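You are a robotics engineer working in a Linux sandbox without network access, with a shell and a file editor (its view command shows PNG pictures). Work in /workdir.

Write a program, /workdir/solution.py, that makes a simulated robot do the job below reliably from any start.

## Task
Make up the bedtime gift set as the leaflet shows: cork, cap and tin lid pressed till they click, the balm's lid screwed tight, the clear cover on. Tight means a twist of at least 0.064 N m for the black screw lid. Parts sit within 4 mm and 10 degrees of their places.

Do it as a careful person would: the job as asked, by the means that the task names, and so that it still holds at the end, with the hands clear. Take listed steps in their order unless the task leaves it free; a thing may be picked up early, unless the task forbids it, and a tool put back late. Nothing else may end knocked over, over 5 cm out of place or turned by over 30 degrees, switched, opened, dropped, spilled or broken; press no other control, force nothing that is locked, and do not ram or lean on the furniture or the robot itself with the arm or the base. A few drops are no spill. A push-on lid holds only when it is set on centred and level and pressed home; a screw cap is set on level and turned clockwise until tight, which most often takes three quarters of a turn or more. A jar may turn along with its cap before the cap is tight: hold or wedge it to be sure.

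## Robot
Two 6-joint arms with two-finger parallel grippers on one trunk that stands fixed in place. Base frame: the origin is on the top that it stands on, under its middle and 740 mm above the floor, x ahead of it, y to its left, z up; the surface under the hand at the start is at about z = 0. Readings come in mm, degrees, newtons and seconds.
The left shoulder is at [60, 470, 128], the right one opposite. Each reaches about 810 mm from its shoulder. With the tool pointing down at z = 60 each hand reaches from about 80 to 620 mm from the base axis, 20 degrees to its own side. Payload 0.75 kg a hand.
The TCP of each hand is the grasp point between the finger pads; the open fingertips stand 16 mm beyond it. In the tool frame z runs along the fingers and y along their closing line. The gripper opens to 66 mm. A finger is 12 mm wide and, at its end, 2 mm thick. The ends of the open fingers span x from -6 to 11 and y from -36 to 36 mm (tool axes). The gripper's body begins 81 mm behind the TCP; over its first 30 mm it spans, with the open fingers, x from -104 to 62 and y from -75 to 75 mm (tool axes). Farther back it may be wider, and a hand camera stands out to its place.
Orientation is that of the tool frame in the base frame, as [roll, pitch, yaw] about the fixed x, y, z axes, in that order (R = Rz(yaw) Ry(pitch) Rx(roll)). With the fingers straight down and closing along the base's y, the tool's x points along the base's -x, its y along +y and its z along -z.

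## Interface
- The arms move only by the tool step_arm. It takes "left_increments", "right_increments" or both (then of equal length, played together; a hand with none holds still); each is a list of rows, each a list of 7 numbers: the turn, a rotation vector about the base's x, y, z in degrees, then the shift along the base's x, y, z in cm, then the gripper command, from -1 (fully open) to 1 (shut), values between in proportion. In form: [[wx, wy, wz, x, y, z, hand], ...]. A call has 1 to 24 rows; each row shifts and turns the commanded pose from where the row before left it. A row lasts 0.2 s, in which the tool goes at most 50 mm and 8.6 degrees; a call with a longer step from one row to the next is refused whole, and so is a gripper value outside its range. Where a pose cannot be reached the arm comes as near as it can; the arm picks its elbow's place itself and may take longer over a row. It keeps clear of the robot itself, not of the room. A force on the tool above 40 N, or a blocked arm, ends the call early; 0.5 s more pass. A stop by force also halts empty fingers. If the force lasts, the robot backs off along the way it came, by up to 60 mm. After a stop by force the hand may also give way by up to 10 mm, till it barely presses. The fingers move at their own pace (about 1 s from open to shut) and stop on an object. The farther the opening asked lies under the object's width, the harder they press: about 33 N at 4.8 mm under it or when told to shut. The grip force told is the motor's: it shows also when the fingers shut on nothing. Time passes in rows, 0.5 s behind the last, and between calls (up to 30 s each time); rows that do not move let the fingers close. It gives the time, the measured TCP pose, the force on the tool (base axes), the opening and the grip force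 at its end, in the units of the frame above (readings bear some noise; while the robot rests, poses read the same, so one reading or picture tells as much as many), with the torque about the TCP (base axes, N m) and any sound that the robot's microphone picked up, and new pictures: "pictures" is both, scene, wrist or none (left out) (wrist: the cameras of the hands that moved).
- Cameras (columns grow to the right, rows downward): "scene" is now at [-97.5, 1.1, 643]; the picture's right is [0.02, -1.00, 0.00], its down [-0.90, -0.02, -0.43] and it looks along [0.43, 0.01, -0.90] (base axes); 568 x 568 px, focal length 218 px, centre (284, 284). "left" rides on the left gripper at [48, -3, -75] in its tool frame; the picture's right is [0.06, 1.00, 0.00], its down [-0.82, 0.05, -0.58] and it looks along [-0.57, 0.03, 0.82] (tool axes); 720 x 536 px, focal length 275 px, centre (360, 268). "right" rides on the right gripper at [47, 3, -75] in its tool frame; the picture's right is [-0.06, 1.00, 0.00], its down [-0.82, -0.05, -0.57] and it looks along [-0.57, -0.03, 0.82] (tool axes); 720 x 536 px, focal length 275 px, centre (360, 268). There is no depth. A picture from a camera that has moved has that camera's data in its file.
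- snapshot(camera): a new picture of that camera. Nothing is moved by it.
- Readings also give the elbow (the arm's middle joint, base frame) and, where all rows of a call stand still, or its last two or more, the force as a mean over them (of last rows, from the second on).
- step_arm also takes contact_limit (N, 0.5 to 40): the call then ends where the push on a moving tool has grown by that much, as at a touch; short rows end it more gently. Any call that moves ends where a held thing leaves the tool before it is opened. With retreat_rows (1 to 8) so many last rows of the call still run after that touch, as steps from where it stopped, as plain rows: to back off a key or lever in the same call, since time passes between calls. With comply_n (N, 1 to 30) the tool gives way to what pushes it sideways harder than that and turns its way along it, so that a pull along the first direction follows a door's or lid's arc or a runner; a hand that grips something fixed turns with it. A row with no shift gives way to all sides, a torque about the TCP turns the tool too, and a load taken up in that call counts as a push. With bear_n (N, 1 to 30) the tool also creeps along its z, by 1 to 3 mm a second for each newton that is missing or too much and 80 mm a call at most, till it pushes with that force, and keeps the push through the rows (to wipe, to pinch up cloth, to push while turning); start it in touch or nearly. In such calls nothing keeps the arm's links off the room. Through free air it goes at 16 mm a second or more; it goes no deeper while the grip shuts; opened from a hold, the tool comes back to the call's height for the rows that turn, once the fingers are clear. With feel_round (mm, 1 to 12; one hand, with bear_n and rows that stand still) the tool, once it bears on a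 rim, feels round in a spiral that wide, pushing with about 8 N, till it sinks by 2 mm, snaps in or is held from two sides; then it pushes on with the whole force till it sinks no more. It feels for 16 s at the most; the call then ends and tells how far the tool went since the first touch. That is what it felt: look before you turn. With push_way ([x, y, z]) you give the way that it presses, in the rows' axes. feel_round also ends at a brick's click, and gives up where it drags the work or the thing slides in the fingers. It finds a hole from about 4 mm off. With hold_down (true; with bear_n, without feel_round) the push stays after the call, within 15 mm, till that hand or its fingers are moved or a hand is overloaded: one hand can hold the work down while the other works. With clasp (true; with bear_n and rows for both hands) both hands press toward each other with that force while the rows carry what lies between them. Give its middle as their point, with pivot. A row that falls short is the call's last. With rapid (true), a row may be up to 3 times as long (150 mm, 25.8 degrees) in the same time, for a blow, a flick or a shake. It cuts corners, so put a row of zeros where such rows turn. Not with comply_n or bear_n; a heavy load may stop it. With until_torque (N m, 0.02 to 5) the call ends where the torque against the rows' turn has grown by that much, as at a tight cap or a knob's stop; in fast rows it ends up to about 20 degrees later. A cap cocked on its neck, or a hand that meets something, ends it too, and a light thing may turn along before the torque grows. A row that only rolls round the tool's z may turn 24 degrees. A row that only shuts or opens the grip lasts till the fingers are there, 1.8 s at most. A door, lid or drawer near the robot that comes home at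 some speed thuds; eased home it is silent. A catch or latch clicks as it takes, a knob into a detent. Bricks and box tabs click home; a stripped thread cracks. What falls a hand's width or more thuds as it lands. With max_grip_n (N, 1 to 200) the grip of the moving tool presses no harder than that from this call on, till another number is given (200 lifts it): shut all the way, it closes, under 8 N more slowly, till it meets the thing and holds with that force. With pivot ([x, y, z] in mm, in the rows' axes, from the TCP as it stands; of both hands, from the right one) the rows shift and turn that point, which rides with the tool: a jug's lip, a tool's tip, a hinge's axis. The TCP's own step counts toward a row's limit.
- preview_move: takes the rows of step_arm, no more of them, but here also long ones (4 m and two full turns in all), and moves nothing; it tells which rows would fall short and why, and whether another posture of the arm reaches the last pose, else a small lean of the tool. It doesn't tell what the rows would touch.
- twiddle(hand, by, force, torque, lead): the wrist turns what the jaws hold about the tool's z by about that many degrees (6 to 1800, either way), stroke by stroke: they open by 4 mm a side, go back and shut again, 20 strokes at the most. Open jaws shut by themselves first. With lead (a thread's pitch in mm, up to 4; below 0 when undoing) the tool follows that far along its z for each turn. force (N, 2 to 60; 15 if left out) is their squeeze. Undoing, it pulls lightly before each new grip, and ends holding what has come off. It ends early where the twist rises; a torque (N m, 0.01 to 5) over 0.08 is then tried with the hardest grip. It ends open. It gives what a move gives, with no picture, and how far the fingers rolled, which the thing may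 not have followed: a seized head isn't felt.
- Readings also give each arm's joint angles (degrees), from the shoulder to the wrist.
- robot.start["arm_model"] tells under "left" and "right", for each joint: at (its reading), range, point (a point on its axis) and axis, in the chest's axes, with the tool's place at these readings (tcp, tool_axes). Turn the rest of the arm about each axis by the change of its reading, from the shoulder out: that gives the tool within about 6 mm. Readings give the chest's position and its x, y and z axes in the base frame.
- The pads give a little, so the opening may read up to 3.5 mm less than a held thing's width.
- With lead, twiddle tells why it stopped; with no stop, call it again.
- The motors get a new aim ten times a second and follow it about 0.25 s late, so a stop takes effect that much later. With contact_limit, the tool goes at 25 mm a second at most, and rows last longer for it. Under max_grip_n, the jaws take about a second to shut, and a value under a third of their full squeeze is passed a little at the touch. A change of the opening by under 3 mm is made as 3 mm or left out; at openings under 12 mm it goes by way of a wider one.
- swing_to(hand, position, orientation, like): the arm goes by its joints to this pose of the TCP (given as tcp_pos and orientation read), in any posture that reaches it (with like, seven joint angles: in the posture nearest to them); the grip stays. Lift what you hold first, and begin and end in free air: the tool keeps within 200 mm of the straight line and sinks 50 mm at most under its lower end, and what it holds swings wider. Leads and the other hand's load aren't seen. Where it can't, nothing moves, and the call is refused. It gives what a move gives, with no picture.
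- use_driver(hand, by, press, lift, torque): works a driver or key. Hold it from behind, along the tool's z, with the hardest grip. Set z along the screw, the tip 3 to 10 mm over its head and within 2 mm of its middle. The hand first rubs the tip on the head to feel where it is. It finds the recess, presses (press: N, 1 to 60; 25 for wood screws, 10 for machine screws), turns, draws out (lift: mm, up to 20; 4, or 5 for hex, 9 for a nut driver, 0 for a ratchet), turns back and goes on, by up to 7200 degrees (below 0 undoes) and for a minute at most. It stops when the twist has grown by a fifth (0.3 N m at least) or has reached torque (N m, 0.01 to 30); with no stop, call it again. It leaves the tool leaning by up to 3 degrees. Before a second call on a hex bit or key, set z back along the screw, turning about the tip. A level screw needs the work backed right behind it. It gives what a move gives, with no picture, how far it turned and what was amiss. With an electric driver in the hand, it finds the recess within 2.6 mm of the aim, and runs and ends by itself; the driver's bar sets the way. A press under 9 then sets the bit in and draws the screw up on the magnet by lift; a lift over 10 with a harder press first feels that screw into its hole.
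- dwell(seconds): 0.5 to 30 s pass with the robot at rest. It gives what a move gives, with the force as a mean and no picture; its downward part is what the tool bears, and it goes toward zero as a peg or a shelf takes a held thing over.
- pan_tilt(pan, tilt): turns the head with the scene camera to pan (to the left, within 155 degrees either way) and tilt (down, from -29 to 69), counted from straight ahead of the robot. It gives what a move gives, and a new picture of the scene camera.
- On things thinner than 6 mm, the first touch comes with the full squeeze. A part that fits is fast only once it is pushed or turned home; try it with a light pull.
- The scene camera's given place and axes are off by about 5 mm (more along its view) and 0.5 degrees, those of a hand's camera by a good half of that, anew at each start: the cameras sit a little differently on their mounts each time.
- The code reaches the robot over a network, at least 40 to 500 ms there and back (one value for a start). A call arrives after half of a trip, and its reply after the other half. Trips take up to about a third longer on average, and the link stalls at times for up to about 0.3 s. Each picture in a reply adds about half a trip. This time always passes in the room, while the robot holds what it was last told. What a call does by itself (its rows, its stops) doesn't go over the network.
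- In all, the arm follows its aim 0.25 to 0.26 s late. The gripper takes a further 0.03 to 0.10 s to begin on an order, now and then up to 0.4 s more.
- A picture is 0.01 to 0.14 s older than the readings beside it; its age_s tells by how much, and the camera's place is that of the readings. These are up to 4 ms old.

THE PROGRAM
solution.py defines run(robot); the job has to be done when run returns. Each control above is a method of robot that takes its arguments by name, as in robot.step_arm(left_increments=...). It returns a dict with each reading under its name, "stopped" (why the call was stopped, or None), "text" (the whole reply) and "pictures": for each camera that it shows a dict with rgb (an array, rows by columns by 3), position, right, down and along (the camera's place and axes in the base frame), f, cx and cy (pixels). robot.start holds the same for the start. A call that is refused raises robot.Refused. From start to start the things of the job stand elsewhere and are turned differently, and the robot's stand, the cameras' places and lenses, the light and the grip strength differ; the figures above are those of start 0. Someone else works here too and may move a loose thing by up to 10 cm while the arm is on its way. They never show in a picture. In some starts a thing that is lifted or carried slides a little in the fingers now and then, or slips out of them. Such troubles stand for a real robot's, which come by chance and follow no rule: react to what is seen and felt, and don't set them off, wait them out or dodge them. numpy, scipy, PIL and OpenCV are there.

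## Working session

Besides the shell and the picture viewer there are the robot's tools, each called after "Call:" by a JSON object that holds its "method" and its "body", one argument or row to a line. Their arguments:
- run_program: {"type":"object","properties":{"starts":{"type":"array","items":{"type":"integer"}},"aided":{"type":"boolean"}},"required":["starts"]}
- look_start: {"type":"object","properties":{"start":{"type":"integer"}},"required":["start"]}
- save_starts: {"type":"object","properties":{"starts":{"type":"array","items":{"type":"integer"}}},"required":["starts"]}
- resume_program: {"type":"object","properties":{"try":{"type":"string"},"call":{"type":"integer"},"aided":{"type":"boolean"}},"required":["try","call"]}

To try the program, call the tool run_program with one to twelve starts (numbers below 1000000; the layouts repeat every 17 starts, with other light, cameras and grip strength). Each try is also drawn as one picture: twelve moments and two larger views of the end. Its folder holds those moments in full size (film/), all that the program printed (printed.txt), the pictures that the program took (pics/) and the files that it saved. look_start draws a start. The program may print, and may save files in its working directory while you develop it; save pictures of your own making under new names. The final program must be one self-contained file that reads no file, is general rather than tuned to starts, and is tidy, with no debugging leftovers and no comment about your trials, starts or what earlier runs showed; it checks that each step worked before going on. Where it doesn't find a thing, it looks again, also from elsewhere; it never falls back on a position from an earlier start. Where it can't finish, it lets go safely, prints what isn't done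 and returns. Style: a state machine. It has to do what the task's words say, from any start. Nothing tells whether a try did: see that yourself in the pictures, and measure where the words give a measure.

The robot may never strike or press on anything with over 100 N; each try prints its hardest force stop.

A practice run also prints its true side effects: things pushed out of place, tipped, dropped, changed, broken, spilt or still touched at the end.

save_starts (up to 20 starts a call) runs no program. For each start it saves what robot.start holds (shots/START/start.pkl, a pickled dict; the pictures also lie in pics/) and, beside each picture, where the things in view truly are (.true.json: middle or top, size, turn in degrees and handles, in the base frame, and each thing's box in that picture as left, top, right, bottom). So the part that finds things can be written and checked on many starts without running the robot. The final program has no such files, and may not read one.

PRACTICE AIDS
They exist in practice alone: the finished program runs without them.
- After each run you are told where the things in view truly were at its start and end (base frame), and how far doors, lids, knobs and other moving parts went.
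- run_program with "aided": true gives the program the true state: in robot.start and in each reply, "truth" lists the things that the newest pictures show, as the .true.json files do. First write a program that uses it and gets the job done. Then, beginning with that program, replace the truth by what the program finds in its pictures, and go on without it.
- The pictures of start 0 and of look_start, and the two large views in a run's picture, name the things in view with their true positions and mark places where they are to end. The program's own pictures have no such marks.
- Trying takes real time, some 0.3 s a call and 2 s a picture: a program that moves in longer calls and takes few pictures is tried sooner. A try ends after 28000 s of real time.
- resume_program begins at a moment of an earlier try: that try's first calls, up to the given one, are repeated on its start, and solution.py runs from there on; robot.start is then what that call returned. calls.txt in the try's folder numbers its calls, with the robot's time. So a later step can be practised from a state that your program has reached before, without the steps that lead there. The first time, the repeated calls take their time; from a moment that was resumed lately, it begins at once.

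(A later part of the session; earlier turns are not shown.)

```bash
cd /workdir; cat src/d_parts* src/e_view* src/f_arm*
```

```text
# ---------------------------------------------------------------- the parts of the set

def slab(colour, a, b, low, high, x=0.0, y=0.0):
    return Solid(np.vstack([oblong(a, b, z, x, y) for z in (low, high)]), colour)


def posts(a, b, low, high):
    return np.stack([oblong(a, b, low), oblong(a, b, high)], axis=1)


def roll_on(colour):
    return Shape([lathe(colour, (10, 0), (11, 1), (11, 46), (10.4, 69.4), (9.8, 70))],
                 [loop(circle(10.2, 70))])


def board(a, b):
    return Shape([slab(None, a, b, 0, BOARD_TOP)], [loop(oblong(a - 16, b - 16, BOARD_TOP))],
                 period=180, bulk=[slab(None, a, b, 0, BOARD_TOP - 3)])


def clear_cover():
    """The glass shows by its edges alone; the ribbon and the bow are solid."""
    t = np.arange(16) * np.pi / 8
    out = (1 + np.cos(t)) / 2
    solids = [block("gold", 20, 18, 100.5, 121.3, 4.2), slab("gold", 16.2, 211, 101.4, 101.9)]
    for s in (1, -1):
        solids.append(slab("gold", 16.2, 0.5, 0, 101.9, y=s * 105.4))
        solids.append(Solid(np.vstack([
            np.c_[k * (6.8 + 5.6 * out), s * (6 + 38.2 * out), 112.3 + 7.5 * np.sin(t)]
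            for k in (1, -1)]), "gold"))
    return Shape(solids, [loop(oblong(140, 209.6, 101.5)), posts(140, 209.6, 0, 101.5)],
                 period=180, bulk=solids + [slab(None, 144, 214, 0, 101.5)])


FLOOR, BOX_TOP, FOAM_TOP, BOARD_TOP = 6.0, 34.0, 20.0, 12.0

# Where the leaflet has each thing, on the foam: x to the back, y to the left.
HOLES = {"salts jar": (31, 66), "mist bottle": (34, 2), "candle tin": (30, -63),
         "purple roll-on": (-37, 76), "green roll-on": (-37, 33),
         "balm jar": (-35, -19), "tea caddy": (-35, -73)}

SHAPES = {
    "box": Shape(
        [slab(None, 148, 218, 0, FLOOR)]
        + [slab(None, 3.1, 206.4, 0, BOX_TOP, x=s * 66.65) for s in (1, -1)]
        + [slab(None, 136.4, 3.1, 0, BOX_TOP, y=s * 101.65) for s in (1, -1)],
        [loop(oblong(148, 218, z)) for z in (0, FLOOR)]
        + [loop(oblong(a, a + 70, z)) for a in (136.4, 130.2) for z in (FLOOR, BOX_TOP)]
        + [posts(136.4, 206.4, FLOOR, BOX_TOP)], period=180),
    "foam": Shape(
        [slab(None, 128, 198, 0, FOAM_TOP)],
        [loop(oblong(128, 198, z)) for z in (0, FOAM_TOP)]
        + [loop(circle(r, FOAM_TOP, *HOLES[name])) for name, r in (
            ("salts jar", 21.6), ("mist bottle", 16.6), ("candle tin", 25.6),
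            ("purple roll-on", 11.7), ("green roll-on", 11.7))]
        + [loop(oblong(37.5, 37.5, FOAM_TOP, *HOLES["balm jar"])),
           loop(oblong(41.5, 29.5, FOAM_TOP, *HOLES["tea caddy"]))], period=360),
    "cover": clear_cover(),
    "goods board": board(280, 250),
    "packaging board": board(335, 250),
    "leaflet": Shape(
        [Solid(np.vstack([oblong(1, 420, z, x) for x, z in ((-76, 0), (-73, 0), (77, 264))]), "paper")],
        period=360, bulk=[slab(None, 17, 420, 0, 29.5 * k + 25, x=17 * k - 68) for k in range(9)]),
    "salts jar": Shape([lathe("pale", (18.6, 0), (21, 2.4), (21, 51.3), (18.1, 57)),
                        lathe("pale", (18.1, 57), (18.1, 64))], [loop(circle(14.25, 64))]),
    "mist bottle": Shape([lathe("blue", (13.5, 0), (16, 2.5), (16, 66), (11.5, 72.4)),
                          lathe("gold", (9.1, 72.4), (9.1, 82.3)),
                          lathe(None, (6, 82.3), (6, 90))], [loop(circle(6.1, 90))]),
    "candle tin": Shape([lathe("copper", (23.3, 0), (25, 1.7), (25, 41.3)),
                         lathe("copper", (23.1, 41.3), (23.1, 48))], [loop(circle(22.2, 48))]),
    "purple roll-on": roll_on("purple"),
    "green roll-on": roll_on("green"),
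    "balm jar": Shape([block("yellow", 36, 36, 0, 37.2, 3.4),
                       lathe("yellow", (13.7, 37.2), (13.7, 44.5))],
                      [loop(circle(11.4, 44.5))], period=90),
    "tea caddy": Shape([block("teal", 40, 28, 0, 56, 1.5), block("metal", 39.8, 28.8, 52, 59.8, 2)],
                       [loop(oblong(37.4, 25, 60, r=1)), loop(oblong(40, 28, 50, r=1.5))]
                       + [loop(oblong(20.5, 23.3, x)[:, ::-1] + (0, 0, 32.65)) for x in (20, -20)], period=180),
    "cork": Shape([lathe("cork", (13.5, 0), (13.7, 7.3)), lathe("cork", (18.1, 7.3), (18.2, 19))],
                  [loop(circle(18.2, 19))]),
    "spray cap": Shape([lathe("white", (12.5, 0), (12.5, 24), (11.5, 25))]),
    "tin lid": Shape([lathe("copper", (25.8, 0), (25.8, 6.5), (25.2, 12.7))], [loop(circle(25.15, 12.7))]),
    "screw lid": Shape([lathe("black", (17, 0), (17, 12.5), (16.5, 13))]),
}

# The ranges of hue (degrees), saturation and brightness.
COLOURS = {
    "purple": ((235, 320), (0.2, 1), (0, 1)), "blue": ((200, 250), (0.15, 1), (0, 1)),
    "teal": ((150, 205), (0.2, 1), (0, 1)), "green": ((80, 155), (0.2, 1), (0, 1)),
    "yellow": ((33, 60), (0.42, 1), (0, 1)), "brown": ((22, 40), (0.4, 1), (0, 0.9)),
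    "copper": ((8, 28), (0.42, 1), (0, 1)), "pink": ((-20, 22), (0.12, 0.55), (0.3, 1)),
    "white": ((0, 360), (0, 0.28), (0.45, 1)), "grey": ((0, 360), (0, 0.3), (0, 0.48)),
}

# The colours that a thing shows, and their least share of it; large and tall things come first.
TINTS = {
    "box": (("purple",), 0.3), "packaging board": (("grey",), 0.2), "goods board": (("grey",), 0.3),
    "leaflet": (("white", "pink"), 0.3), "foam": (("pink",), 0.3), "cover": (("yellow", "brown"), 0.6),
    "mist bottle": (("blue",), 0.15), "green roll-on": (("green",), 0.3),
    "purple roll-on": (("purple",), 0.3), "salts jar": (("white", "pink"), 0.5),
    "tea caddy": (("teal", "white"), 0.5), "candle tin": (("copper", "white", "green"), 0.5),
    "balm jar": (("yellow",), 0.15), "spray cap": (("white",), 0.35), "cork": (("brown",), 0.55),
    "tin lid": (("copper",), 0.6), "screw lid": (("grey",), 0.6),
}


@lru_cache(maxsize=None)
def fingers(opening):
    """The fingers, in the tool frame, with the edges of them that the hand's camera sees."""
    blade = [(7, 0, 17.06), (-2, 0, 17.06), (7, 2.3, 17.06), (-2, 2.3, 17.06),
             (8.3, 0.4, 13), (8.3, 3.95, 13), (-3.8, 0.4, 13), (-3.8, 3.95, 13),
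             (16, 4.1, -25), (16, 20.3, -25), (-17.5, 20.3, -25),
             (-24.7, 6.1, -45), (-24.7, 29, -45), (19, 6.1, -45), (19, 29, -45)]
    root = [(x, y, z) for x in (-31, 22) for y in (5, 60) for z in (-40, -81)]
    lines = [[(5.6, -0.07, 17.06), (-0.6, -0.07, 17.06)],
             [(8.3, 3.95, 13), (16, 20.31, -25)], [(-3.79, 0.39, 13), (-24.67, 6.11, -45)]]
    sides = [lambda p, s=s: (np.array(p) + (0, opening / 2, 0)) * (1, s, 1) for s in (1, -1)]
    return Shape([Solid(side(p)) for side in sides for p in (blade, root)],
                 [side(lines) for side in sides], period=360)


class Part(Body):
    def __init__(self, name, shape):
        super().__init__()
        self.name, self.shape = name, shape
        self.looks = shape  # differs from the shape while the fingers squash it
        self.trust = 0.0  # how well pictures have borne out its place; 0 if it is missing


# ---------------------------------------------------------------- matching shapes to pictures

def camera_pose(picture):
    axes = np.array([picture["right"], picture["down"], picture["along"]]).T
    return frame(rot(rotvec(axes)), picture["position"])


def sample(image, at):
    """The image's values at these pixel positions; zero outside it."""
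    at = np.asarray(at, np.float32)
    flat = at.reshape(-1, 2)
    rows = np.pad(flat, ((0, -len(flat) % 256 or 256), (0, 0))).reshape(-1, 256, 2)
    values = cv2.remap(image, rows, None, cv2.INTER_LINEAR)
    return values.reshape(-1, *image.shape[2:])[:len(flat)].reshape(at.shape[:-1] + image.shape[2:])


class Match:
    """A pose of a shape in a camera's axes, and how the picture bears it out."""

    def __init__(self, pose, seen=0.0, support=0.0, information=None, pull=None, surprise=0.0):
        self.pose = pose
        self.seen = seen  # the share of its lines that is in sight
        self.support = support  # the share of those that lies on edges of the picture
        self.information, self.pull, self.surprise = information, pull, surprise
        self.merit = support - 0.004 * surprise


class View:
    """One picture, with the body of the camera that took it."""

    def __init__(self, picture, camera):
        self.camera = camera
        self.rgb = picture["rgb"]
        self.f = picture["f"]
        self.centre = np.array([picture["cx"], picture["cy"]]) - 0.5
        self.size = np.array(self.rgb.shape[1::-1])
        self.image = cv2.GaussianBlur(self.rgb.astype(np.float32), (0, 0), 0.6)
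        tone = np.log(cv2.GaussianBlur(self.image, (0, 0), 0.6) + 25)
        gx, gy = cv2.Sobel(tone, -1, 1, 0) / 8, cv2.Sobel(tone, -1, 0, 1) / 8
        xx, yy, xy = ((a * b) @ np.ones(3, np.float32) for a, b in ((gx, gx), (gy, gy), (gx, gy)))
        self.grain = {0: np.dstack([xx - yy, 2 * xy]) / (xx + yy + np.float32(0.035 ** 2))[..., None]}

    def project(self, points):
        return self.f * points[..., :2] / np.maximum(points[..., 2:], 1) + self.centre

    def agreement(self, pixels, normals, blur):
        """Near 1 where an edge runs across the normal, near -1 where one runs along it."""
        if blur not in self.grain:
            self.grain[blur] = cv2.GaussianBlur(self.grain[0], (0, 0), blur) * max(1, 0.6 * blur)
        nx, ny = normals[..., 0], normals[..., 1]
        grain = sample(self.grain[blur], pixels)
        return grain[..., 0] * (nx * nx - ny * ny) + grain[..., 1] * 2 * nx * ny

    def shown(self, pose, points, blockers):
        """Which points of a thing at this pose are in the picture and not hidden."""
        points = apply(pose, points)
        pixels = self.project(points)
        free = (points[:, 2] > 15) & ((pixels > 4) & (pixels < self.size - 5)).all(1)
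        for shape, place in blockers:
            free[free] = ~shape.hides(place[:3, 3], apply(place, points[free]), 0.6)
        return free

    def lines(self, shape, pose, blockers, most=320):
        """Points on the shape's lines that are in sight, the lines' ways, and the share in sight."""
        eye = inv(pose)[:3, 3]
        step = np.clip(shape.radius * self.f / norm(eye) / 28, 2.5, 6) / self.f
        points, ways = shape.edges(eye, step)
        keep = np.flatnonzero(self.shown(pose, points, blockers))
        seen = len(keep) / len(points) if len(keep) >= 14 else 0.0
        keep = keep[np.linspace(0, len(keep) - 1, min(most, len(keep))).astype(int)]
        return points[keep], ways[keep], seen

    def trace(self, pose, points, ways):
        """The points' pixels, the lines' normals there, and the pixels' moves per move of the pose."""
        seen = apply(pose, points)
        lens = np.zeros((len(seen), 2, 3))
        lens[:, 0, 0] = lens[:, 1, 1] = 1
        lens[:, :, 2] = -seen[:, :2] / seen[:, 2:]
        by_shift = (lens * (self.f / seen[:, 2])[:, None, None]) @ pose[:3, :3]
        along = np.einsum("nij,nj->ni", by_shift, ways)
        along /= np.linalg.norm(along, axis=1)[:, None] + 1e-9
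        moves = np.concatenate([by_shift, np.cross(points[:, None], by_shift)], axis=2)
        return self.project(seen), along[:, ::-1] * (1, -1), moves

    def snap(self, pixels, normals, reach):
        """How far along the normals the nearest clear edges lie, and how clear they are."""
        steps = np.arange(-reach - 1, reach + 1.01, 0.5)
        across = pixels[:, None] + normals[:, None] * steps[:, None]
        beside = normals[:, None, ::-1] * (1.3, -1.3)
        colours = sum(sample(self.image, across + k * beside) for k in (-1, 0, 1)) / 3
        slope = np.linalg.norm(colours[:, 2:] - colours[:, :-2], axis=2)
        left, middle, right = slope[:, :-2], slope[:, 1:-1], slope[:, 2:]
        steps = steps[2:-2]
        merit = np.sqrt(middle) * (middle >= left) * (middle > right) * np.exp(-(steps / reach) ** 2)
        best = np.arange(len(pixels)), merit.argmax(1)
        a, b, c = left[best], middle[best], right[best]
        offsets = steps[best[1]] + 0.5 * np.clip(0.5 * (a - c) / (a - 2 * b + c - 1e-6), -0.5, 0.5)
        return offsets, (merit[best] > 0) * b ** 2 / (b ** 2 + 6.0 ** 2)

    def candidates(self, shape, pose, covariance, blockers):
        """The few poses within the doubt whose lines lie best on edges of the picture."""
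        points, ways, seen = self.lines(shape, pose, blockers, most=110)
        if not seen:
            return []
        pixels, normals, moves = self.trace(pose, points, ways)
        root = np.linalg.cholesky(covariance)
        across = np.einsum("ni,nij->nj", normals, moves) @ root
        _, reach, axes = np.linalg.svd(across / np.sqrt(len(points)), full_matrices=False)
        if reach[0] < 0.7:
            return [pose]
        basis = root @ axes.T * (reach > 0.15)
        if not shape.period:
            basis[5] = 0
        flow = (moves @ basis).reshape(-1, 6).astype(np.float32)
        dice = np.random.default_rng(0)
        best, width = np.zeros((1, 6)), np.full(6, 1.5)
        for blur in [b for b in (4, 2) if reach[0] > 1.5 * b] + [1]:
            tries = best[dice.integers(len(best), size=1500)] + dice.normal(size=(1500, 6)) * width
            tries = np.vstack([best, tries])
            shifted = pixels + (tries.astype(np.float32) @ flow.T).reshape(len(tries), -1, 2)
            score = self.agreement(shifted, normals, blur).mean(1) - 0.004 * (tries ** 2).sum(1)
            best = tries[distinct(tries * reach, score, 1.5 * blur, 12 if blur > 1 else 3)]
            width = np.minimum(0.6 * blur / (reach + 1e-9), 0.7)
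        return [moved(pose, basis @ b) for b in best]

    def polish(self, shape, pose, expected, covariance, blockers):
        """Settles the pose on the picture's edges, held by what was expected."""
        stiffness = np.linalg.inv(covariance)
        for reach, renew in ((3.5, True), (2.5, False), (2, True), (1.5, False)):
            if renew:
                points, ways, seen = self.lines(shape, pose, blockers)
                if not seen:
                    return Match(pose)
            pixels, normals, moves = self.trace(pose, points, ways)
            offsets, clarity = self.snap(pixels, normals, reach)
            A = np.einsum("ni,nij->nj", normals, moves)
            astray, step = motion(pose, expected), np.zeros(6)
            for _ in range(4):
                misses = offsets - A @ step
                weights = clarity / (1 + (misses / (0.25 * reach)) ** 2) / 0.3 ** 2 * min(1, 40 / len(A))
                information = A.T @ (A * weights[:, None])
                step = np.linalg.solve(information + stiffness,
                                       A.T @ (weights * offsets) - stiffness @ astray)
            pose = moved(pose, step)
        misses = offsets - A @ step
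        agreement = np.clip(self.agreement(pixels + moves @ step, normals, 0), 0, 1)
        support = np.mean(np.sqrt(agreement) * np.exp(-(misses / 0.9) ** 2) * (clarity > 0))
        return Match(pose, seen, support, information, A.T @ (weights * misses),
                     (astray + step) @ stiffness @ (astray + step))

    def match(self, shape, expected, covariance, blockers):
        matches = [self.polish(shape, pose, expected, covariance, blockers)
                   for pose in self.candidates(shape, expected, covariance, blockers)]
        return max(matches, key=lambda m: m.merit, default=Match(expected))

    def narrowed(self, shape, pose, covariance, within):
        """The covariance, given that the shape lies within so many pixels of the right place."""
        moves = self.trace(pose, shape.corners, shape.corners)[2].reshape(-1, 6)
        return np.linalg.inv(np.linalg.inv(covariance) + moves.T @ moves / len(moves) / within ** 2)

    def tinted(self, colours):
        """1 where the picture has one of these colours."""
        hue, saturation, brightness = cv2.split(cv2.cvtColor(self.image / 255, cv2.COLOR_RGB2HSV))
        masks = [((hue - h[0]) % 360 <= h[1] - h[0]) & (s[0] <= saturation) & (saturation <= s[1])
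                 & (v[0] <= brightness) & (brightness <= v[1] + 0.01)
                 for h, s, v in (COLOURS[colour] for colour in colours)]
        return np.float32(np.any(masks, axis=0))

    def floor(self, height, step):
        """The points at that height, in the base frame, that every step-th pixel looks at."""
        eye = self.camera.pose()
        pixels = np.mgrid[:self.size[0]:step, :self.size[1]:step].reshape(2, -1).T
        rays = np.c_[(pixels - self.centre) / self.f, np.ones(len(pixels))] @ eye[:3, :3].T
        rays = rays[rays[:, 2] < -0.3]
        return eye[:3, 3] + rays * (height - eye[2, 3]) / rays[:, 2:]

    def sweep(self, shape, tints, spots, yaws, blockers):
        """The poses, of these spots and yaws, at which the shape's colours and lines show best."""
        base, core = inv(self.camera.pose()), shape.core()
        colours, least = tints
        shares = sample(self.tinted(colours), self.project(apply(base, spots[:, None] + core))).mean(1)
        fitting = shares >= least
        fitting[fitting] = self.shown(base, spots[fitting] + core[-7:].mean(0), blockers)
        spots, shares = spots[fitting], shares[fitting]
        reach, found = max(35, 0.6 * shape.radius), []
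        for middle in spots[distinct(spots, shares, reach, 60 if shape.radius < 50 else 6)]:
            near = spots[np.linalg.norm(spots - middle, axis=1) < reach]
            steps = np.float32((near - middle) @ base[:3, :3].T)[:, None]
            for yaw in yaws:
                pose = base @ upright(*middle, yaw)
                points, ways, seen = self.lines(shape, pose, blockers, most=70)
                if seen > 0.2:
                    normals = self.trace(pose, points, ways)[1]
                    pixels = self.project(np.float32(apply(pose, points)) + steps)
                    scores = self.agreement(pixels, normals, 2).mean(1) * min(1, 0.4 + seen)
                    found.append((*near[scores.argmax()], yaw, scores.max()))
        found = np.reshape(found, (-1, 5))
        places = found[:, :4] * (1, 1, 1, np.radians(shape.radius))
        return [upright(*found[i, :4]) for i in distinct(places, found[:, 4], 0.25 * shape.radius, 4)]


def distinct(points, scores, apart, count):
    """The indices of the best points that lie at least so far from one another."""
    scores, chosen = np.array(scores, float), []
    while len(chosen) < count and len(scores) and scores.max() > -np.inf:
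        chosen.append(scores.argmax())
        scores[np.linalg.norm(points - points[chosen[-1]], axis=1) < apart] = -np.inf
    return chosen


# ---------------------------------------------------------------- moving an arm

PLAY = np.radians([0.2, 0.85, 0.48, 0.25, 0.3, 0.22])  # how far friction makes each joint trail
SAG = np.radians([0, 2.3, 1.1, 0, 0, 0])  # how far the arm's weight draws it, per metre of lever
STIFFNESS = np.array([62, 111, 144, 8, 54, 5.6]) * 1e3  # N mm per radian
SLACK = doubt(0.6, 0.2)  # what the arm's model leaves unexplained
SHOULDER, ROLL, FINE = 1, 5, [0, 3, 4, 5]
WIDEST, HARDEST = 66.0, 200.0


class Trouble(Exception):
    """A step did not work out."""


class Arm:
    def __init__(self, robot, side, belief):
        self.robot, self.side, self.belief = robot, side, belief
        self.chain = Chain(robot.start, side)
        self.base = Shape([Solid(np.vstack([circle(r, z, *self.chain.shoulder[:2], n=16) for z in (0, top)]))
                           for r, top in ((92, 135), (45, 330))])
        errors = np.radians([1.3, 0.6, 0.6, 2.3, 2.3, 2.3, 0.01, 1.5, 1.5, 2, 2, 0.01])
        self.joints = belief.put(Joints(self.chain), None, np.zeros(12), np.diag(errors ** 2))
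        self.hand = belief.put(Body(), self.joints, np.eye(4), SLACK)
        self.fingers = belief.put(Part("fingers", None), self.hand, np.eye(4), doubt(0.4, 0.1))
        self.sounds = ""
        self.read(robot.start)
        mount = inv(self.reading) @ camera_pose(robot.start["pictures"][side])
        self.camera = belief.put(Body(), self.hand, mount, doubt(2.5, 0.25))
        self.bias, self.way = np.zeros(6), np.zeros(6)
        self.opening, self.grip_limit = WIDEST, HARDEST
        self.load = None
        self.let_drift()

    def read(self, reply):
        self.reply = reply
        self.sounds += " " + str(reply.get("heard") or "")
        turned = Rotation.from_euler("xyz", reply[self.side + "_orientation"], degrees=True)
        self.reading = frame(turned.as_matrix(), reply[self.side + "_tcp_pos"])
        angles = np.radians(reply[self.side + "_joint angles"])[JOINTS]
        exact = self.chain.inverse(self.reading, angles)
        self.q = angles if exact is None else exact
        self.belief.fade(self.hand, np.exp(-norm(self.q - self.joints.q)), SLACK)
        self.joints.read(self.q)
        self.width = reply[self.side + "_grip_width"]
        self.squeeze = reply[self.side + "_gripper_force"]
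        self.fingers.looks = fingers(round(self.width))
        elbow, wrist = reply[self.side + "_elbow"], apply(self.reading, self.chain.wrist)
        hand = np.vstack([oblong(166, 150, z, x=-21) for z in (-81, -120)] + [oblong(20, 80, 16)])
        self.links = Shape([self.base.solids[0], bar(self.chain.shoulder, elbow, 45), bar(elbow, wrist, 45),
                            bar(wrist, apply(self.reading, (0, 0, -100)), 45), Solid(apply(self.reading, hand))])

    def pose(self):
        return self.hand.pose()

    def solve(self, goal, near=None, margin=4.0):
        """The readings of the joints at which the hand truly has that pose, or None."""
        goal = goal @ inv(self.hand.value)
        if self.chain.stretch(goal) > 0.995:
            return None
        q = self.chain.inverse(goal, self.posture(goal) if near is None else near)
        if q is None:
            return None
        if near is None:
            q = wrap(q, 2 * np.pi)
        q = q - self.joints.error_at(q)
        low, high = self.chain.limits.T
        return q if np.degrees(np.minimum(q - low, high - q)).min() > margin else None

    def posture(self, goal):
        """Roughly the joint angles for the goal, with the elbow up and the wrist bent down."""
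        q = np.radians([0, 20, 70, 0, 80, 0.0])
        x, y, _ = apply(goal, self.chain.wrist) - self.chain.shoulder
        q[0] = np.arctan2(y, x) * np.sign(self.chain.axes[0, 2])
        T, J = self.chain.forward(q)
        q[ROLL] = np.radians(yaw_of(inv(T) @ goal)) * np.sign(J[3:, ROLL] @ T[:3, 2])
        return q

    def rates(self, point):
        """How a point that rides with the hand shifts and turns per radian of each joint."""
        T, J = self.joints.forward()
        return np.vstack([J[:3] + np.cross(J[3:].T, point - T[:3, 3]).T, J[3:]])

    def let_drift(self):
        """The commanded pose is no longer known, except that it is near the measured one."""
        self.command, self.aim, self.adrift = self.reading, self.q, True

    def anchor(self):
        """In free air: makes the commanded pose known again."""
        if self.adrift:
            orientation = Rotation.from_matrix(self.command[:3, :3]).as_euler("xyz", degrees=True)
            try:
                self.read(self.robot.swing_to(
                    hand=self.side, position=self.command[:3, 3].tolist(), orientation=orientation.tolist(),
                    like=self.reply[self.side + "_joint angles"]))
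            except self.robot.Refused:
                note("anchor refused")  #D
                return
            self.adrift = False

    def play(self, aims, hold=0, look=False):
        """Sends joint aims, one a row."""
        rows, grip = [], 1 - 2 * self.opening / WIDEST
        for aim in aims:
            pose = self.chain.forward(aim)[0]
            step = gap(pose, self.command)
            count = int(max(norm(step[:3]) / 48, np.degrees(norm(step[3:])) / 8.4)) + 1
            rows += [[*np.degrees(step[3:] / count).tolist(), *(step[:3] / 10 / count).tolist(), grip]] * count
            self.command, self.aim = pose, aim
        rows += [[0, 0, 0, 0, 0, 0, grip]] * hold
        for first in range(0, len(rows), 24):
            pictures = "wrist" if look and first + 24 >= len(rows) else "none"
            self.read(self.robot.step_arm(**{self.side + "_increments": rows[first:first + 24]},
                                          pictures=pictures, max_grip_n=self.grip_limit))
            short = any(key.startswith(self.side + " hand out of reach") for key in self.reply)
            if self.reply["stopped"] or short:
                self.let_drift()
                raise Trouble(f"the {self.side} arm stopped: {self.reply['stopped'] or 'out of reach'}")

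    def rest(self, q):
        """The aim that holds the joints at q with no help from friction."""
        return q + SAG * self.joints.levers_at(q) + self.bias

    def lead(self, path):
        """The aims that draw the joints along the path against their friction."""
        aims, turned, last = [], np.zeros(6), self.q.copy()
        for q in path:
            going = np.abs(q - last) > np.radians(0.05)
            way = np.where(going, np.sign(q - last), self.way)
            turned = turned * (way == self.way) + np.abs(q - last) * going
            self.way, last = way, np.where(going, q, last)
            aims.append(self.rest(q) + way * PLAY)
        return aims, turned

    def follow(self, poses, look=False, free=True, shake=0.0):
        """Goes through the poses, one a row. In free air it learns how far the joints trail."""
        path, q = [], self.q
        for pose in poses:
            q = self.solve(pose, q, margin=1.0)
            if q is None:
                raise Trouble(f"the {self.side} arm cannot reach where it has to go")
            path.append(q)
        aims, turned = self.lead(path)
        if shake:
            aims += [aims[-1], *shaken(self.rest(q), shake)]
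            turned[FINE], self.way = np.inf, np.zeros(6)
        self.play(aims, 1, look)
        if free:
            self.bias += np.minimum(turned / np.radians(1.0), 0.8) * np.clip(q - self.q, -0.02, 0.02)

    def line(self, start, goal, pace):
        """Poses on the straight way, at most pace mm apart, that ease in at the goal."""
        way = gap(goal, start)
        count = int(max(norm(way[:3]) / pace, np.degrees(norm(way[3:])) / 5)) + 1
        return [nudge(start, way * share) for share in eased(count)]

    def go(self, goal, pace=20, **options):
        self.follow(self.line(self.pose(), goal, pace), **options)

    def correct(self, error, look=False):
        """Adds the hand's error to the command, which creeps up on the goal without overshoot."""
        self.play([self.aim + np.linalg.lstsq(self.joints.forward()[1], error, rcond=1e-5)[0]], 1, look)

    def trim(self, point, error, shake, look=False):
        """Takes out a point's level error and its yaw with the joints that follow small orders."""
        weights = np.array([10, 10, 0, 60, 60, 1000])
        aim = self.aim.copy()
        aim[FINE] += np.linalg.lstsq(self.rates(point)[:, FINE] * weights[:, None],
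                                     error * weights, rcond=None)[0]
        self.play(shaken(aim, shake), 1, look)

    def sink(self, point, depth, wiggle=0.0, look=False):
        """Lowers the point by the shoulder alone, which keeps it on a known arc."""
        rate = self.rates(point)[2, SHOULDER]
        first = self.rest(self.q)[SHOULDER] - np.sign(rate) * PLAY[SHOULDER]
        aims = np.tile(self.aim, (int(depth / 2) + 2, 1))
        aims[:, SHOULDER] = first - np.linspace(0, depth, len(aims)) / rate
        aims[:-1, ROLL] += np.radians(wiggle) * (-1) ** np.arange(len(aims) - 1)
        self.way[SHOULDER] = -np.sign(rate)
        self.play(aims, 1, look)

    def bear(self, q, point, force):
        """From the joint angles q, at which the point touches, presses straight down."""
        give = -force * self.rates(point)[2] / STIFFNESS
        aim = self.rest(q) + give + PLAY * np.tanh(give / PLAY)
        self.play([self.aim + (aim - self.aim) * share for share in (0.33, 0.67, 1)], 1)

    def set_fingers(self, opening, limit=HARDEST):
        self.opening, self.grip_limit = float(np.clip(opening, 0, WIDEST)), limit
        self.play([], 3)

    def view(self):
        """A picture from where the hand is now."""
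        pictures = self.reply.get("pictures") or {}
        if self.side not in pictures:
            pictures = self.robot.snapshot(camera=self.side)["pictures"]
        return View(pictures[self.side], self.camera)


def eased(count):
    """Shares of a way in count even steps, of which the last is cut into two."""
    return [k / count for k in range(1, count)] + [1 - 0.3 / count, 1.0]


def shaken(aim, degrees):
    """The aim with a jerk of the hand's roll, which frees the light joints from friction."""
    return [aim, aim + np.radians(degrees) * np.eye(6)[ROLL], aim]
```

```bash
cd /workdir; cat src/g_world* src/h_plan*
```

```text
# ---------------------------------------------------------------- keeping track of the things

FOUND, SURE = 0.5, 0.85  # levels of trust
FLATS = {"packaging board": BOARD_TOP, "goods board": BOARD_TOP, "box": FLOOR, "foam": FOAM_TOP}
BOARDS = ("packaging board", "goods board")


def on_plane(mm, degrees):
    return doubt((mm, mm, 0), (0, 0, degrees))


def covers(part, points):
    """Which points lie over or under the part."""
    local = apply(inv(part.pose()), points)[..., :2]
    if not part.shape.period:
        return np.linalg.norm(local, axis=-1) < part.shape.radius
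    return (np.abs(local) < part.shape.corners[:, :2].max(0)).all(-1)


def rides_on(body, other):
    return body.parent is not None and (body.parent is other or rides_on(body.parent, other))


def weight(match):
    """How far a match counts as a find: less if much of the thing is hidden."""
    return match.merit * min(1, 0.55 + 0.6 * match.seen)


class World:
    def __init__(self, robot):
        self.robot = robot
        self.belief = Belief()
        self.arms = {side: Arm(robot, side, self.belief) for side in ("left", "right")}
        self.head = Body()
        self.parts = {name: Part(name, SHAPES[name]) for name in TINTS}

    def present(self):
        return [part for part in self.parts.values() if part.trust]

    def scene(self, reply):
        picture = reply["pictures"]["scene"]
        self.belief.put(self.head, None, camera_pose(picture), doubt((5, 5, 8), 0.5))
        return View(picture, self.head)

    def blockers(self, view, *left_out):
        eye = view.camera.pose()
        things = [part for part in self.present() if part.name not in BOARDS]
        things += [arm.fingers for arm in self.arms.values()]
        return ([(thing.looks, inv(thing.pose()) @ eye) for thing in things if thing not in left_out]
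                + [(arm.base if arm.camera is view.camera else arm.links, eye) for arm in self.arms.values()])

    def laden(self, part):
        """The part and all that rides on it, and their shape as a whole."""
        group = [part] + [other for other in self.present() if rides_on(other, part)]
        if len(group) == 1:
            return group, part.looks
        shapes = [member.looks.mapped(inv(part.pose()) @ member.pose()) for member in group]
        return group, Shape([solid for shape in shapes for solid in shape.solids],
                            [shape.marks for shape in shapes], 360)

    def match(self, view, part, extra=0):
        pose, covariance = self.belief.guess(part, view.camera)
        group, shape = self.laden(part) if part.name == "box" else ([part], part.looks)
        return view.match(shape, pose, covariance + extra, self.blockers(view, *group))

    def accept(self, view, part, match, slack=0.1):
        temper = np.linalg.inv(np.eye(6) + match.information @ doubt(slack, slack))
        self.belief.observe(part, view.camera, match.pose, temper @ match.information, temper @ match.pull)

    def fit(self, view, part, *doubts, least=0.45, slack=0.1):
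        """Updates the part's pose from the view, allowing for the doubts if that fits better.

        Tells whether the part was there, or None if too little of it is in sight.
        """
        best, extra = self.match(view, part), 0
        for wider in doubts:
            if best.merit < 0.8 and best.seen > 0.2:
                match = self.match(view, part, wider)
                if match.merit > best.merit + 0.15:
                    best, extra = match, wider
        good = best.support > least and best.seen > 0.12
        trace_fit(self, view, part, best, extra, good, least)  #D
        if good:
            self.belief.loosen(part, extra)
            self.accept(view, part, best, slack)
            return True
        return False if best.seen > 0.45 else None

    def fit_squash(self, view, part, axes, scale):
        """Finds how much a held part is narrowed and sheared along the y of these axes."""
        def merit(guess):
            part.looks = part.shape.squashed(axes, *guess)
            return self.match(view, part).merit

        best = max((np.array([scale, shear]) for shear in np.linspace(-0.2, 0.2, 9)), key=merit)
        for step in (0.02, 0.01, 0.005):
            best = max((best + step * np.array(way) for way in ((0, 0), (1, 0), (-1, 0), (0, 1), (0, -1))), key=merit)
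        note("squash", best, "guess", scale)  #D
        part.looks = part.shape.squashed(axes, *best)

    def scan(self, view, seek=True):
        """Checks the loose things near the camera, the clearest first, and seeks the doubtful ones."""
        eye = view.camera.pose()[:3, 3]
        near = [part for part in self.present() if not part.parent and part.name != "leaflet"
                and norm(part.pose()[:3, 3] - eye) < 520]
        for part in near:
            self.belief.loosen(part, on_plane(0.2, 0.1 * bool(part.shape.period)))
        for part in [part for part in near if not self.fit(view, part, least=0.72, slack=0.2)]:
            there = self.fit(view, part, on_plane(5, 4), slack=0.3)
            if there is False:
                part.trust = 0.0
            if not there:
                near.remove(part)
        for part in near:
            part.trust += 0.3
        self.search(view, [part for part in self.parts.values()
                           if seek and part.trust < SURE and not part.parent and part.name != "leaflet"])
        return near

    def search(self, view, parts):
        """Seeks the parts all over the view; a better find replaces a doubtful one."""
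        for group in ([p for p in parts if p.shape.radius > 50], [p for p in parts if p.shape.radius <= 50]):
            finds = {part: self.best_place(view, part) for part in group}
            while finds:
                part = max(finds, key=lambda p: weight(finds[p][0]))
                match, place = finds.pop(part)
                if weight(match) > max(FOUND, part.trust):
                    self.stand(part, place)
                    self.accept(view, part, match, 0.3)
                    part.trust = weight(match)
                    for other, (_, spot) in finds.items():
                        if spot is not None and norm(spot[:2, 3] - place[:2, 3]) < 40 + part.shape.radius:
                            finds[other] = self.best_place(view, other)

    def best_place(self, view, part):
        group, shape = self.laden(part)
        blockers = self.blockers(view, *group)
        half = 45 if part.name == "leaflet" else shape.period / 2
        yaws = np.arange(-half, half, max(3, 300 / shape.radius)) if half else [0]
        tints = TINTS[part.name] if len(group) == 1 else (("purple", "pink"), 0.15)
        spread_of = np.sqrt(self.belief.guess(view.camera, None)[1].diagonal())
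        tilt = 0.3 + np.degrees(spread_of[3:].max())
        loose = doubt((30, 30, 0.5 + spread_of[:3].max()), (tilt, tilt, 20))
        base, best, place = inv(view.camera.pose()), Match(None), None
        for pose in view.sweep(shape, tints, self.spots(view, group), yaws, blockers):
            match = view.match(shape, base @ pose, view.narrowed(shape, base @ pose, loose, 2.5), blockers)
            if match.seen > 0.35 and weight(match) > weight(best):
                best, place = match, pose
        trace_search(self, view, part, best)  #D
        return best, place

    def spots(self, view, group):
        """The free places in view where the group's first part could stand."""
        size = group[0].shape.radius
        others = [other for other in self.present() if other not in group]
        flats = [other for other in others if other.name in FLATS and group[0].name not in BOARDS
                 and other.shape.radius > size]
        levels = [0] + [flat.pose()[2, 3] + FLATS[flat.name] for flat in flats]
        found = []
        for level in {round(level) for level in levels}:
            spots = view.floor(level, 3 if size < 50 else 4)
            under = np.array([np.ones(len(spots))] + [covers(flat, spots) for flat in flats])
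            found.append(spots[np.round((under.T * levels).max(1)) == level])
        spots = np.vstack(found)
        spots = spots[(np.abs(spots[:, :2] - (350, 0)) < (350 if size > 200 else 280, 600)).all(1)]
        for other in others:
            if other not in flats and (group[0].name in BOARDS) <= (other.name in BOARDS):
                spots = spots[~covers(other, spots)]
        return spots

    def stand(self, part, pose):
        """Sets the part down; one without a front is taken to face the way the goods board does."""
        board = self.parts["goods board"]
        if board.trust and not part.shape.period:
            pose = pose @ turn("z", yaw_of(board.pose()))
        self.belief.put(part, None, pose, doubt((30, 30, 0.4), (0.1, 0.1, 20 * bool(part.shape.period))))

    def terrain(self, *left_out):
        solids = [apply(part.pose(), solid.corners) for part in self.parts.values()
                  if part.value is not None and part not in left_out for solid in part.shape.bulk]
        return Terrain(solids + [solid.corners for arm in self.arms.values() for solid in arm.base.solids])


class Terrain:
    """The height of whatever stands on the table, on a grid."""

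    CELL, CORNER = 2.0, np.array([-200.0, -800.0])

    def __init__(self, solids):
        self.maps = {0: np.zeros((800, 550), np.float32)}
        for corners in sorted(solids, key=lambda c: c[:, 2].max()):
            outline = cv2.convexHull(np.int32((corners[:, :2] - self.CORNER) / self.CELL * 16))
            cv2.fillConvexPoly(self.maps[0], outline, float(corners[:, 2].max()), shift=4)

    def headroom(self, points, margin):
        """How far the points stay above everything within that margin of them."""
        if margin not in self.maps:
            cells = 2 * round(margin / self.CELL) + 1
            disc = cv2.getStructuringElement(cv2.MORPH_ELLIPSE, (cells, cells))
            self.maps[margin] = cv2.dilate(self.maps[0], disc)
        x, y = np.clip(np.round((points[:, :2] - self.CORNER) / self.CELL), 0, (549, 799)).astype(int).T
        return (points[:, 2] - self.maps[margin][y, x]).min()

    def room(self, points):
        """The widest of a few margins that the points keep; 0 if they keep none."""
        return max([0] + [m for m in (2, 4, 8, 12) if self.headroom(points, m) > min(m, 2)])


def between(a, b, count):
    return np.linspace(np.array(a, float), np.array(b, float), count)


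@lru_cache(maxsize=None)
def hand_points(opening):
    """Points on the underside of a hand, in the tool frame."""
    rails = [between(a, b, 12) for a, b in (
        ((7, 0, 17), (19, 6, -45)), ((7, 2.3, 17), (19, 29, -45)),
        ((-2, 0, 17), (-25, 6, -45)), ((-2, 2.3, 17), (-25, 29, -45)))]
    finger = np.vstack(rails + [[(x, y, -55) for x in (-25, 0, 22) for y in (15, 30, 40)]])
    finger = finger + (0, opening / 2, 0)
    body = [(x, y, -81) for x in np.linspace(-104, 62, 12) for y in np.linspace(-75, 75, 11)]
    camera = [(x, y, -70) for x in (37, 57) for y in (-12, 12)]
    return np.vstack([finger, finger * (1, -1, 1), body, camera])


# ---------------------------------------------------------------- choosing grips and ways

PAD = 2.3  # the middle of the finger pads, along the tool's x
ALL_ROUND = range(-180, 180, 15)
SQUARE = (0, 90, 180, -90)


class Fit:
    """Where a part belongs, and how it is held on its way there.

    It ends at place on its host, which it first meets entry mm above that. The fingers close on
    the point, depth mm beyond the TCP, with at most force newtons; widths gives the part's width for
    each yaw that the hand may have. closure names the state that makes a lid fast. way lists heights
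    over the place, each with the part's shift along its x and its tilt about its y there.
    """

    def __init__(self, host, place, entry, point, widths, depth=10.0, force=HARDEST, closure=None,
                 way=((0, 0, 0),)):
        self.host, self.place, self.entry = host, shift(*place), entry
        self.point, self.depth, self.force = point, depth, force
        self.widths = widths if isinstance(widths, dict) else dict.fromkeys(ALL_ROUND, widths)
        self.soft, self.closure, self.way = force < HARDEST, closure, np.array(way)

    def sidestep(self, height):
        aside, tilt = (np.interp(height, self.way[:, 0], column) for column in self.way.T[1:])
        return shift(aside, 0, 0) @ turn("y", tilt)


def in_foam(name, height, widths):
    return Fit("foam", (*HOLES[name], 0), FOAM_TOP, (0, 0, height), widths)


def on_top(host, place, entry, height, width, closure="press", **options):
    return Fit(host, (0, 0, place), entry, (0, 0, height), width, 12.5, closure=closure, **options)


# The leaflet's steps, in their order.
FITS = {
    # Its near edge goes in first and is drawn against the wall, which squares it.
    "foam": Fit("box", (0, 0, FLOOR), BOX_TOP - FLOOR + 9, (32.5, 31.5, 10.5), {2.5: 24.7, -177.5: 24.7},
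                force=12, way=((0, -3, 0), (15, -4, -3), (27, -3, -8), (30, 4, -8))),
    "salts jar": in_foam("salts jar", 36, 42),
    "mist bottle": in_foam("mist bottle", 48, 32),
    "candle tin": in_foam("candle tin", 32, 50),
    "tin lid": on_top("candle tin", 40, 8, 7.5, 52),
    "spray cap": on_top("mist bottle", 70, 12.3, 13, 25),
    "cork": on_top("salts jar", 56.7, 7.3, 14, 35, force=11),
    "tea caddy": in_foam("tea caddy", 40, {0: 28, 180: 28, 90: 40, -90: 40}),
    "balm jar": in_foam("balm jar", 31, dict.fromkeys(SQUARE, 36)),
    "screw lid": on_top("balm jar", 37.2, 7.3, 7.5, 34, "screw"),
    "green roll-on": in_foam("green roll-on", 52, 21.5),
    "purple roll-on": in_foam("purple roll-on", 52, 21.5),
    "cover": Fit("box", (0, 0, FLOOR), BOX_TOP - FLOOR, (0, 0, 110.5), {90: 20, -90: 20}),
}


def raised(pose, height):
    return shift(0, 0, height) @ pose


def underside(shape):
    """Points that stand for the shape when it is carried over other things."""
    low, high = shape.corners.min(0), shape.corners.max(0)
    if shape.radius < 40:
        return shape.corners
    return np.array([(x, y, 0) for x in np.linspace(low[0], high[0], 9)
                     for y in np.linspace(low[1], high[1], 13)])


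class Plan:
    """hold: the hand's pose on the part; spin: the part's yaw in its place."""

    def __init__(self, arm, hold, spin, width):
        self.arm, self.hold, self.spin, self.width = arm, hold, spin, width
        self.opening = min(width + 17, WIDEST)


def plan_transfer(world, arm, part, shunned):
    """The best way for this arm to hold the part, other than the shunned ones; None if there is none."""
    fit = FITS[part.name]
    terrain = world.terrain(part)
    seat = world.parts[fit.host].pose() @ fit.place
    turning = fit.closure == "screw"
    options = []
    for yaw, width in fit.widths.items():
        for lean in (0,) if turning else (0, 7, 14, 21, 28, 35, -7, -14, -21, -28):
            hold = (upright(*fit.point, yaw) @ turn("y", -lean) @ DOWN
                    @ shift(0 if turning else -PAD, 0, -fit.depth))
            pick = part.pose() @ hold
            at_pick = terrain.room(apply(pick, hand_points(Plan(arm, hold, 0, width).opening)))
            if not at_pick or arm.chain.stretch(raised(pick, 90)) > 0.985:
                continue
            tried = sum(plan.arm is arm and norm(motion(hold, plan.hold)[3:]) < 0.3 for plan in shunned)
            for spin in wrap(np.arange(0, 360, part.shape.period or 15)):
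                place = seat @ turn("z", spin) @ hold
                stretch = arm.chain.stretch(raised(place, min(fit.entry, 28) + 40))
                at_place = stretch < 0.985 and terrain.room(apply(place, hand_points(width + 8)))
                if at_place:
                    label_astray = (fit.host == "foam") * (5 * (spin != 0) + abs(spin) / 45)
                    cost = (abs(lean) / 7 + 12 / at_pick + 12 / at_place + 60 * max(0, stretch - 0.94)
                            + 0.7 * (awkward(arm, pick) + awkward(arm, place)) + label_astray + 3 * tried)
                    options.append((cost, pick, place, Plan(arm, hold, spin, width)))
    for cost, pick, place, plan in sorted(options, key=lambda option: option[0])[:80]:
        if all(arm.solve(pose, margin=10) is not None for pose in (pick, place)):
            note("plan", arm.side, part.name, "cost", cost, "yaw", yaw_of(pick @ DOWN), yaw_of(place @ DOWN), "lean", tilt_of(pick @ DOWN), "spin", plan.spin, "stretch", arm.chain.stretch(place))  #D
            return plan
    return None


def awkward(arm, pose):
    """0 with the hand's camera on the side of the shoulder, 2 with it on the far side."""
    out = pose[:2, 3] - arm.chain.shoulder[:2]
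    return 1 + pose[:2, 0] @ out / norm(out) / max(norm(pose[:2, 0]), 0.3)


def overlook(arm, spot, height):
    """A pose from which the hand's camera sees that spot."""
    x, y = out = np.asarray(spot[:2]) - arm.chain.shoulder[:2]
    at = arm.chain.shoulder[:2] + out * np.clip(norm(out), 230, 540) / norm(out)
    return within_reach(arm, upright(*at, height, np.degrees(np.arctan2(y, x))) @ DOWN)


def within_reach(arm, pose):
    """The pose, with the fingers leaning outward if the arm is too short otherwise."""
    out = np.r_[pose[:2, 3] - arm.chain.shoulder[:2], 0]
    lean = np.r_[0, 0, 0, np.cross(out, (0, 0, 1)) / norm(out) * np.radians(2)]
    for _ in range(25):
        if arm.chain.stretch(pose) < 0.988:
            break
        pose = nudge(pose, lean)
    return pose


def route(world, arm, goal):
    """Poses that lead up, over everything in the way and down to the goal."""
    start, end = arm.pose(), arm.solve(goal)
    if end is None:
        raise Trouble(f"the {arm.side} arm cannot reach where it has to go")
    first, last = (q + arm.joints.error_at(q) for q in (arm.q, end))
    way = gap(goal, start)
    turned = max(norm(way[3:]), abs((last - first)[[0, 5]] @ (1, -1)) if abs(last[5] - first[5]) > 2 else 0)
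    count = int(max(norm(way[:2]) / 36, np.degrees(turned) / 7)) + 1
    shares = np.array([0] + eased(count))
    poses = [frame(arm.chain.forward(first + (last - first) * s)[0][:3, :3], start[:3, 3] + way[:3] * s)
             for s in shares]
    points = hand_points(round(max(arm.width, arm.opening)))
    if arm.load:
        points = np.vstack([points, apply(arm.load.value, underside(arm.load.shape))])
    terrain = world.terrain(arm.load)
    needed = np.array([p[2, 3] + max(0, 16 - terrain.headroom(apply(p, points), 18)) for p in poses])
    heights = np.minimum(np.maximum.accumulate(needed), np.maximum.accumulate(needed[::-1])[::-1])
    heights = np.maximum(heights, np.maximum(np.r_[heights[0], heights[:-1]], np.r_[heights[1:], heights[-1]]) - 12)
    heights = np.max(heights[:, None] - 30 * np.abs(np.subtract.outer(*[np.arange(len(poses))] * 2)), axis=0)
    over = [within_reach(arm, raised(p, h - p[2, 3])) for p, h in zip(poses, heights)]
    up = arm.line(start, over[0], 22) if heights[0] > start[2, 3] + 2 else []
    down = arm.line(over[-1], goal, 22) if heights[-1] > goal[2, 3] + 2 else [goal]
    return up + over[1:] + down
```

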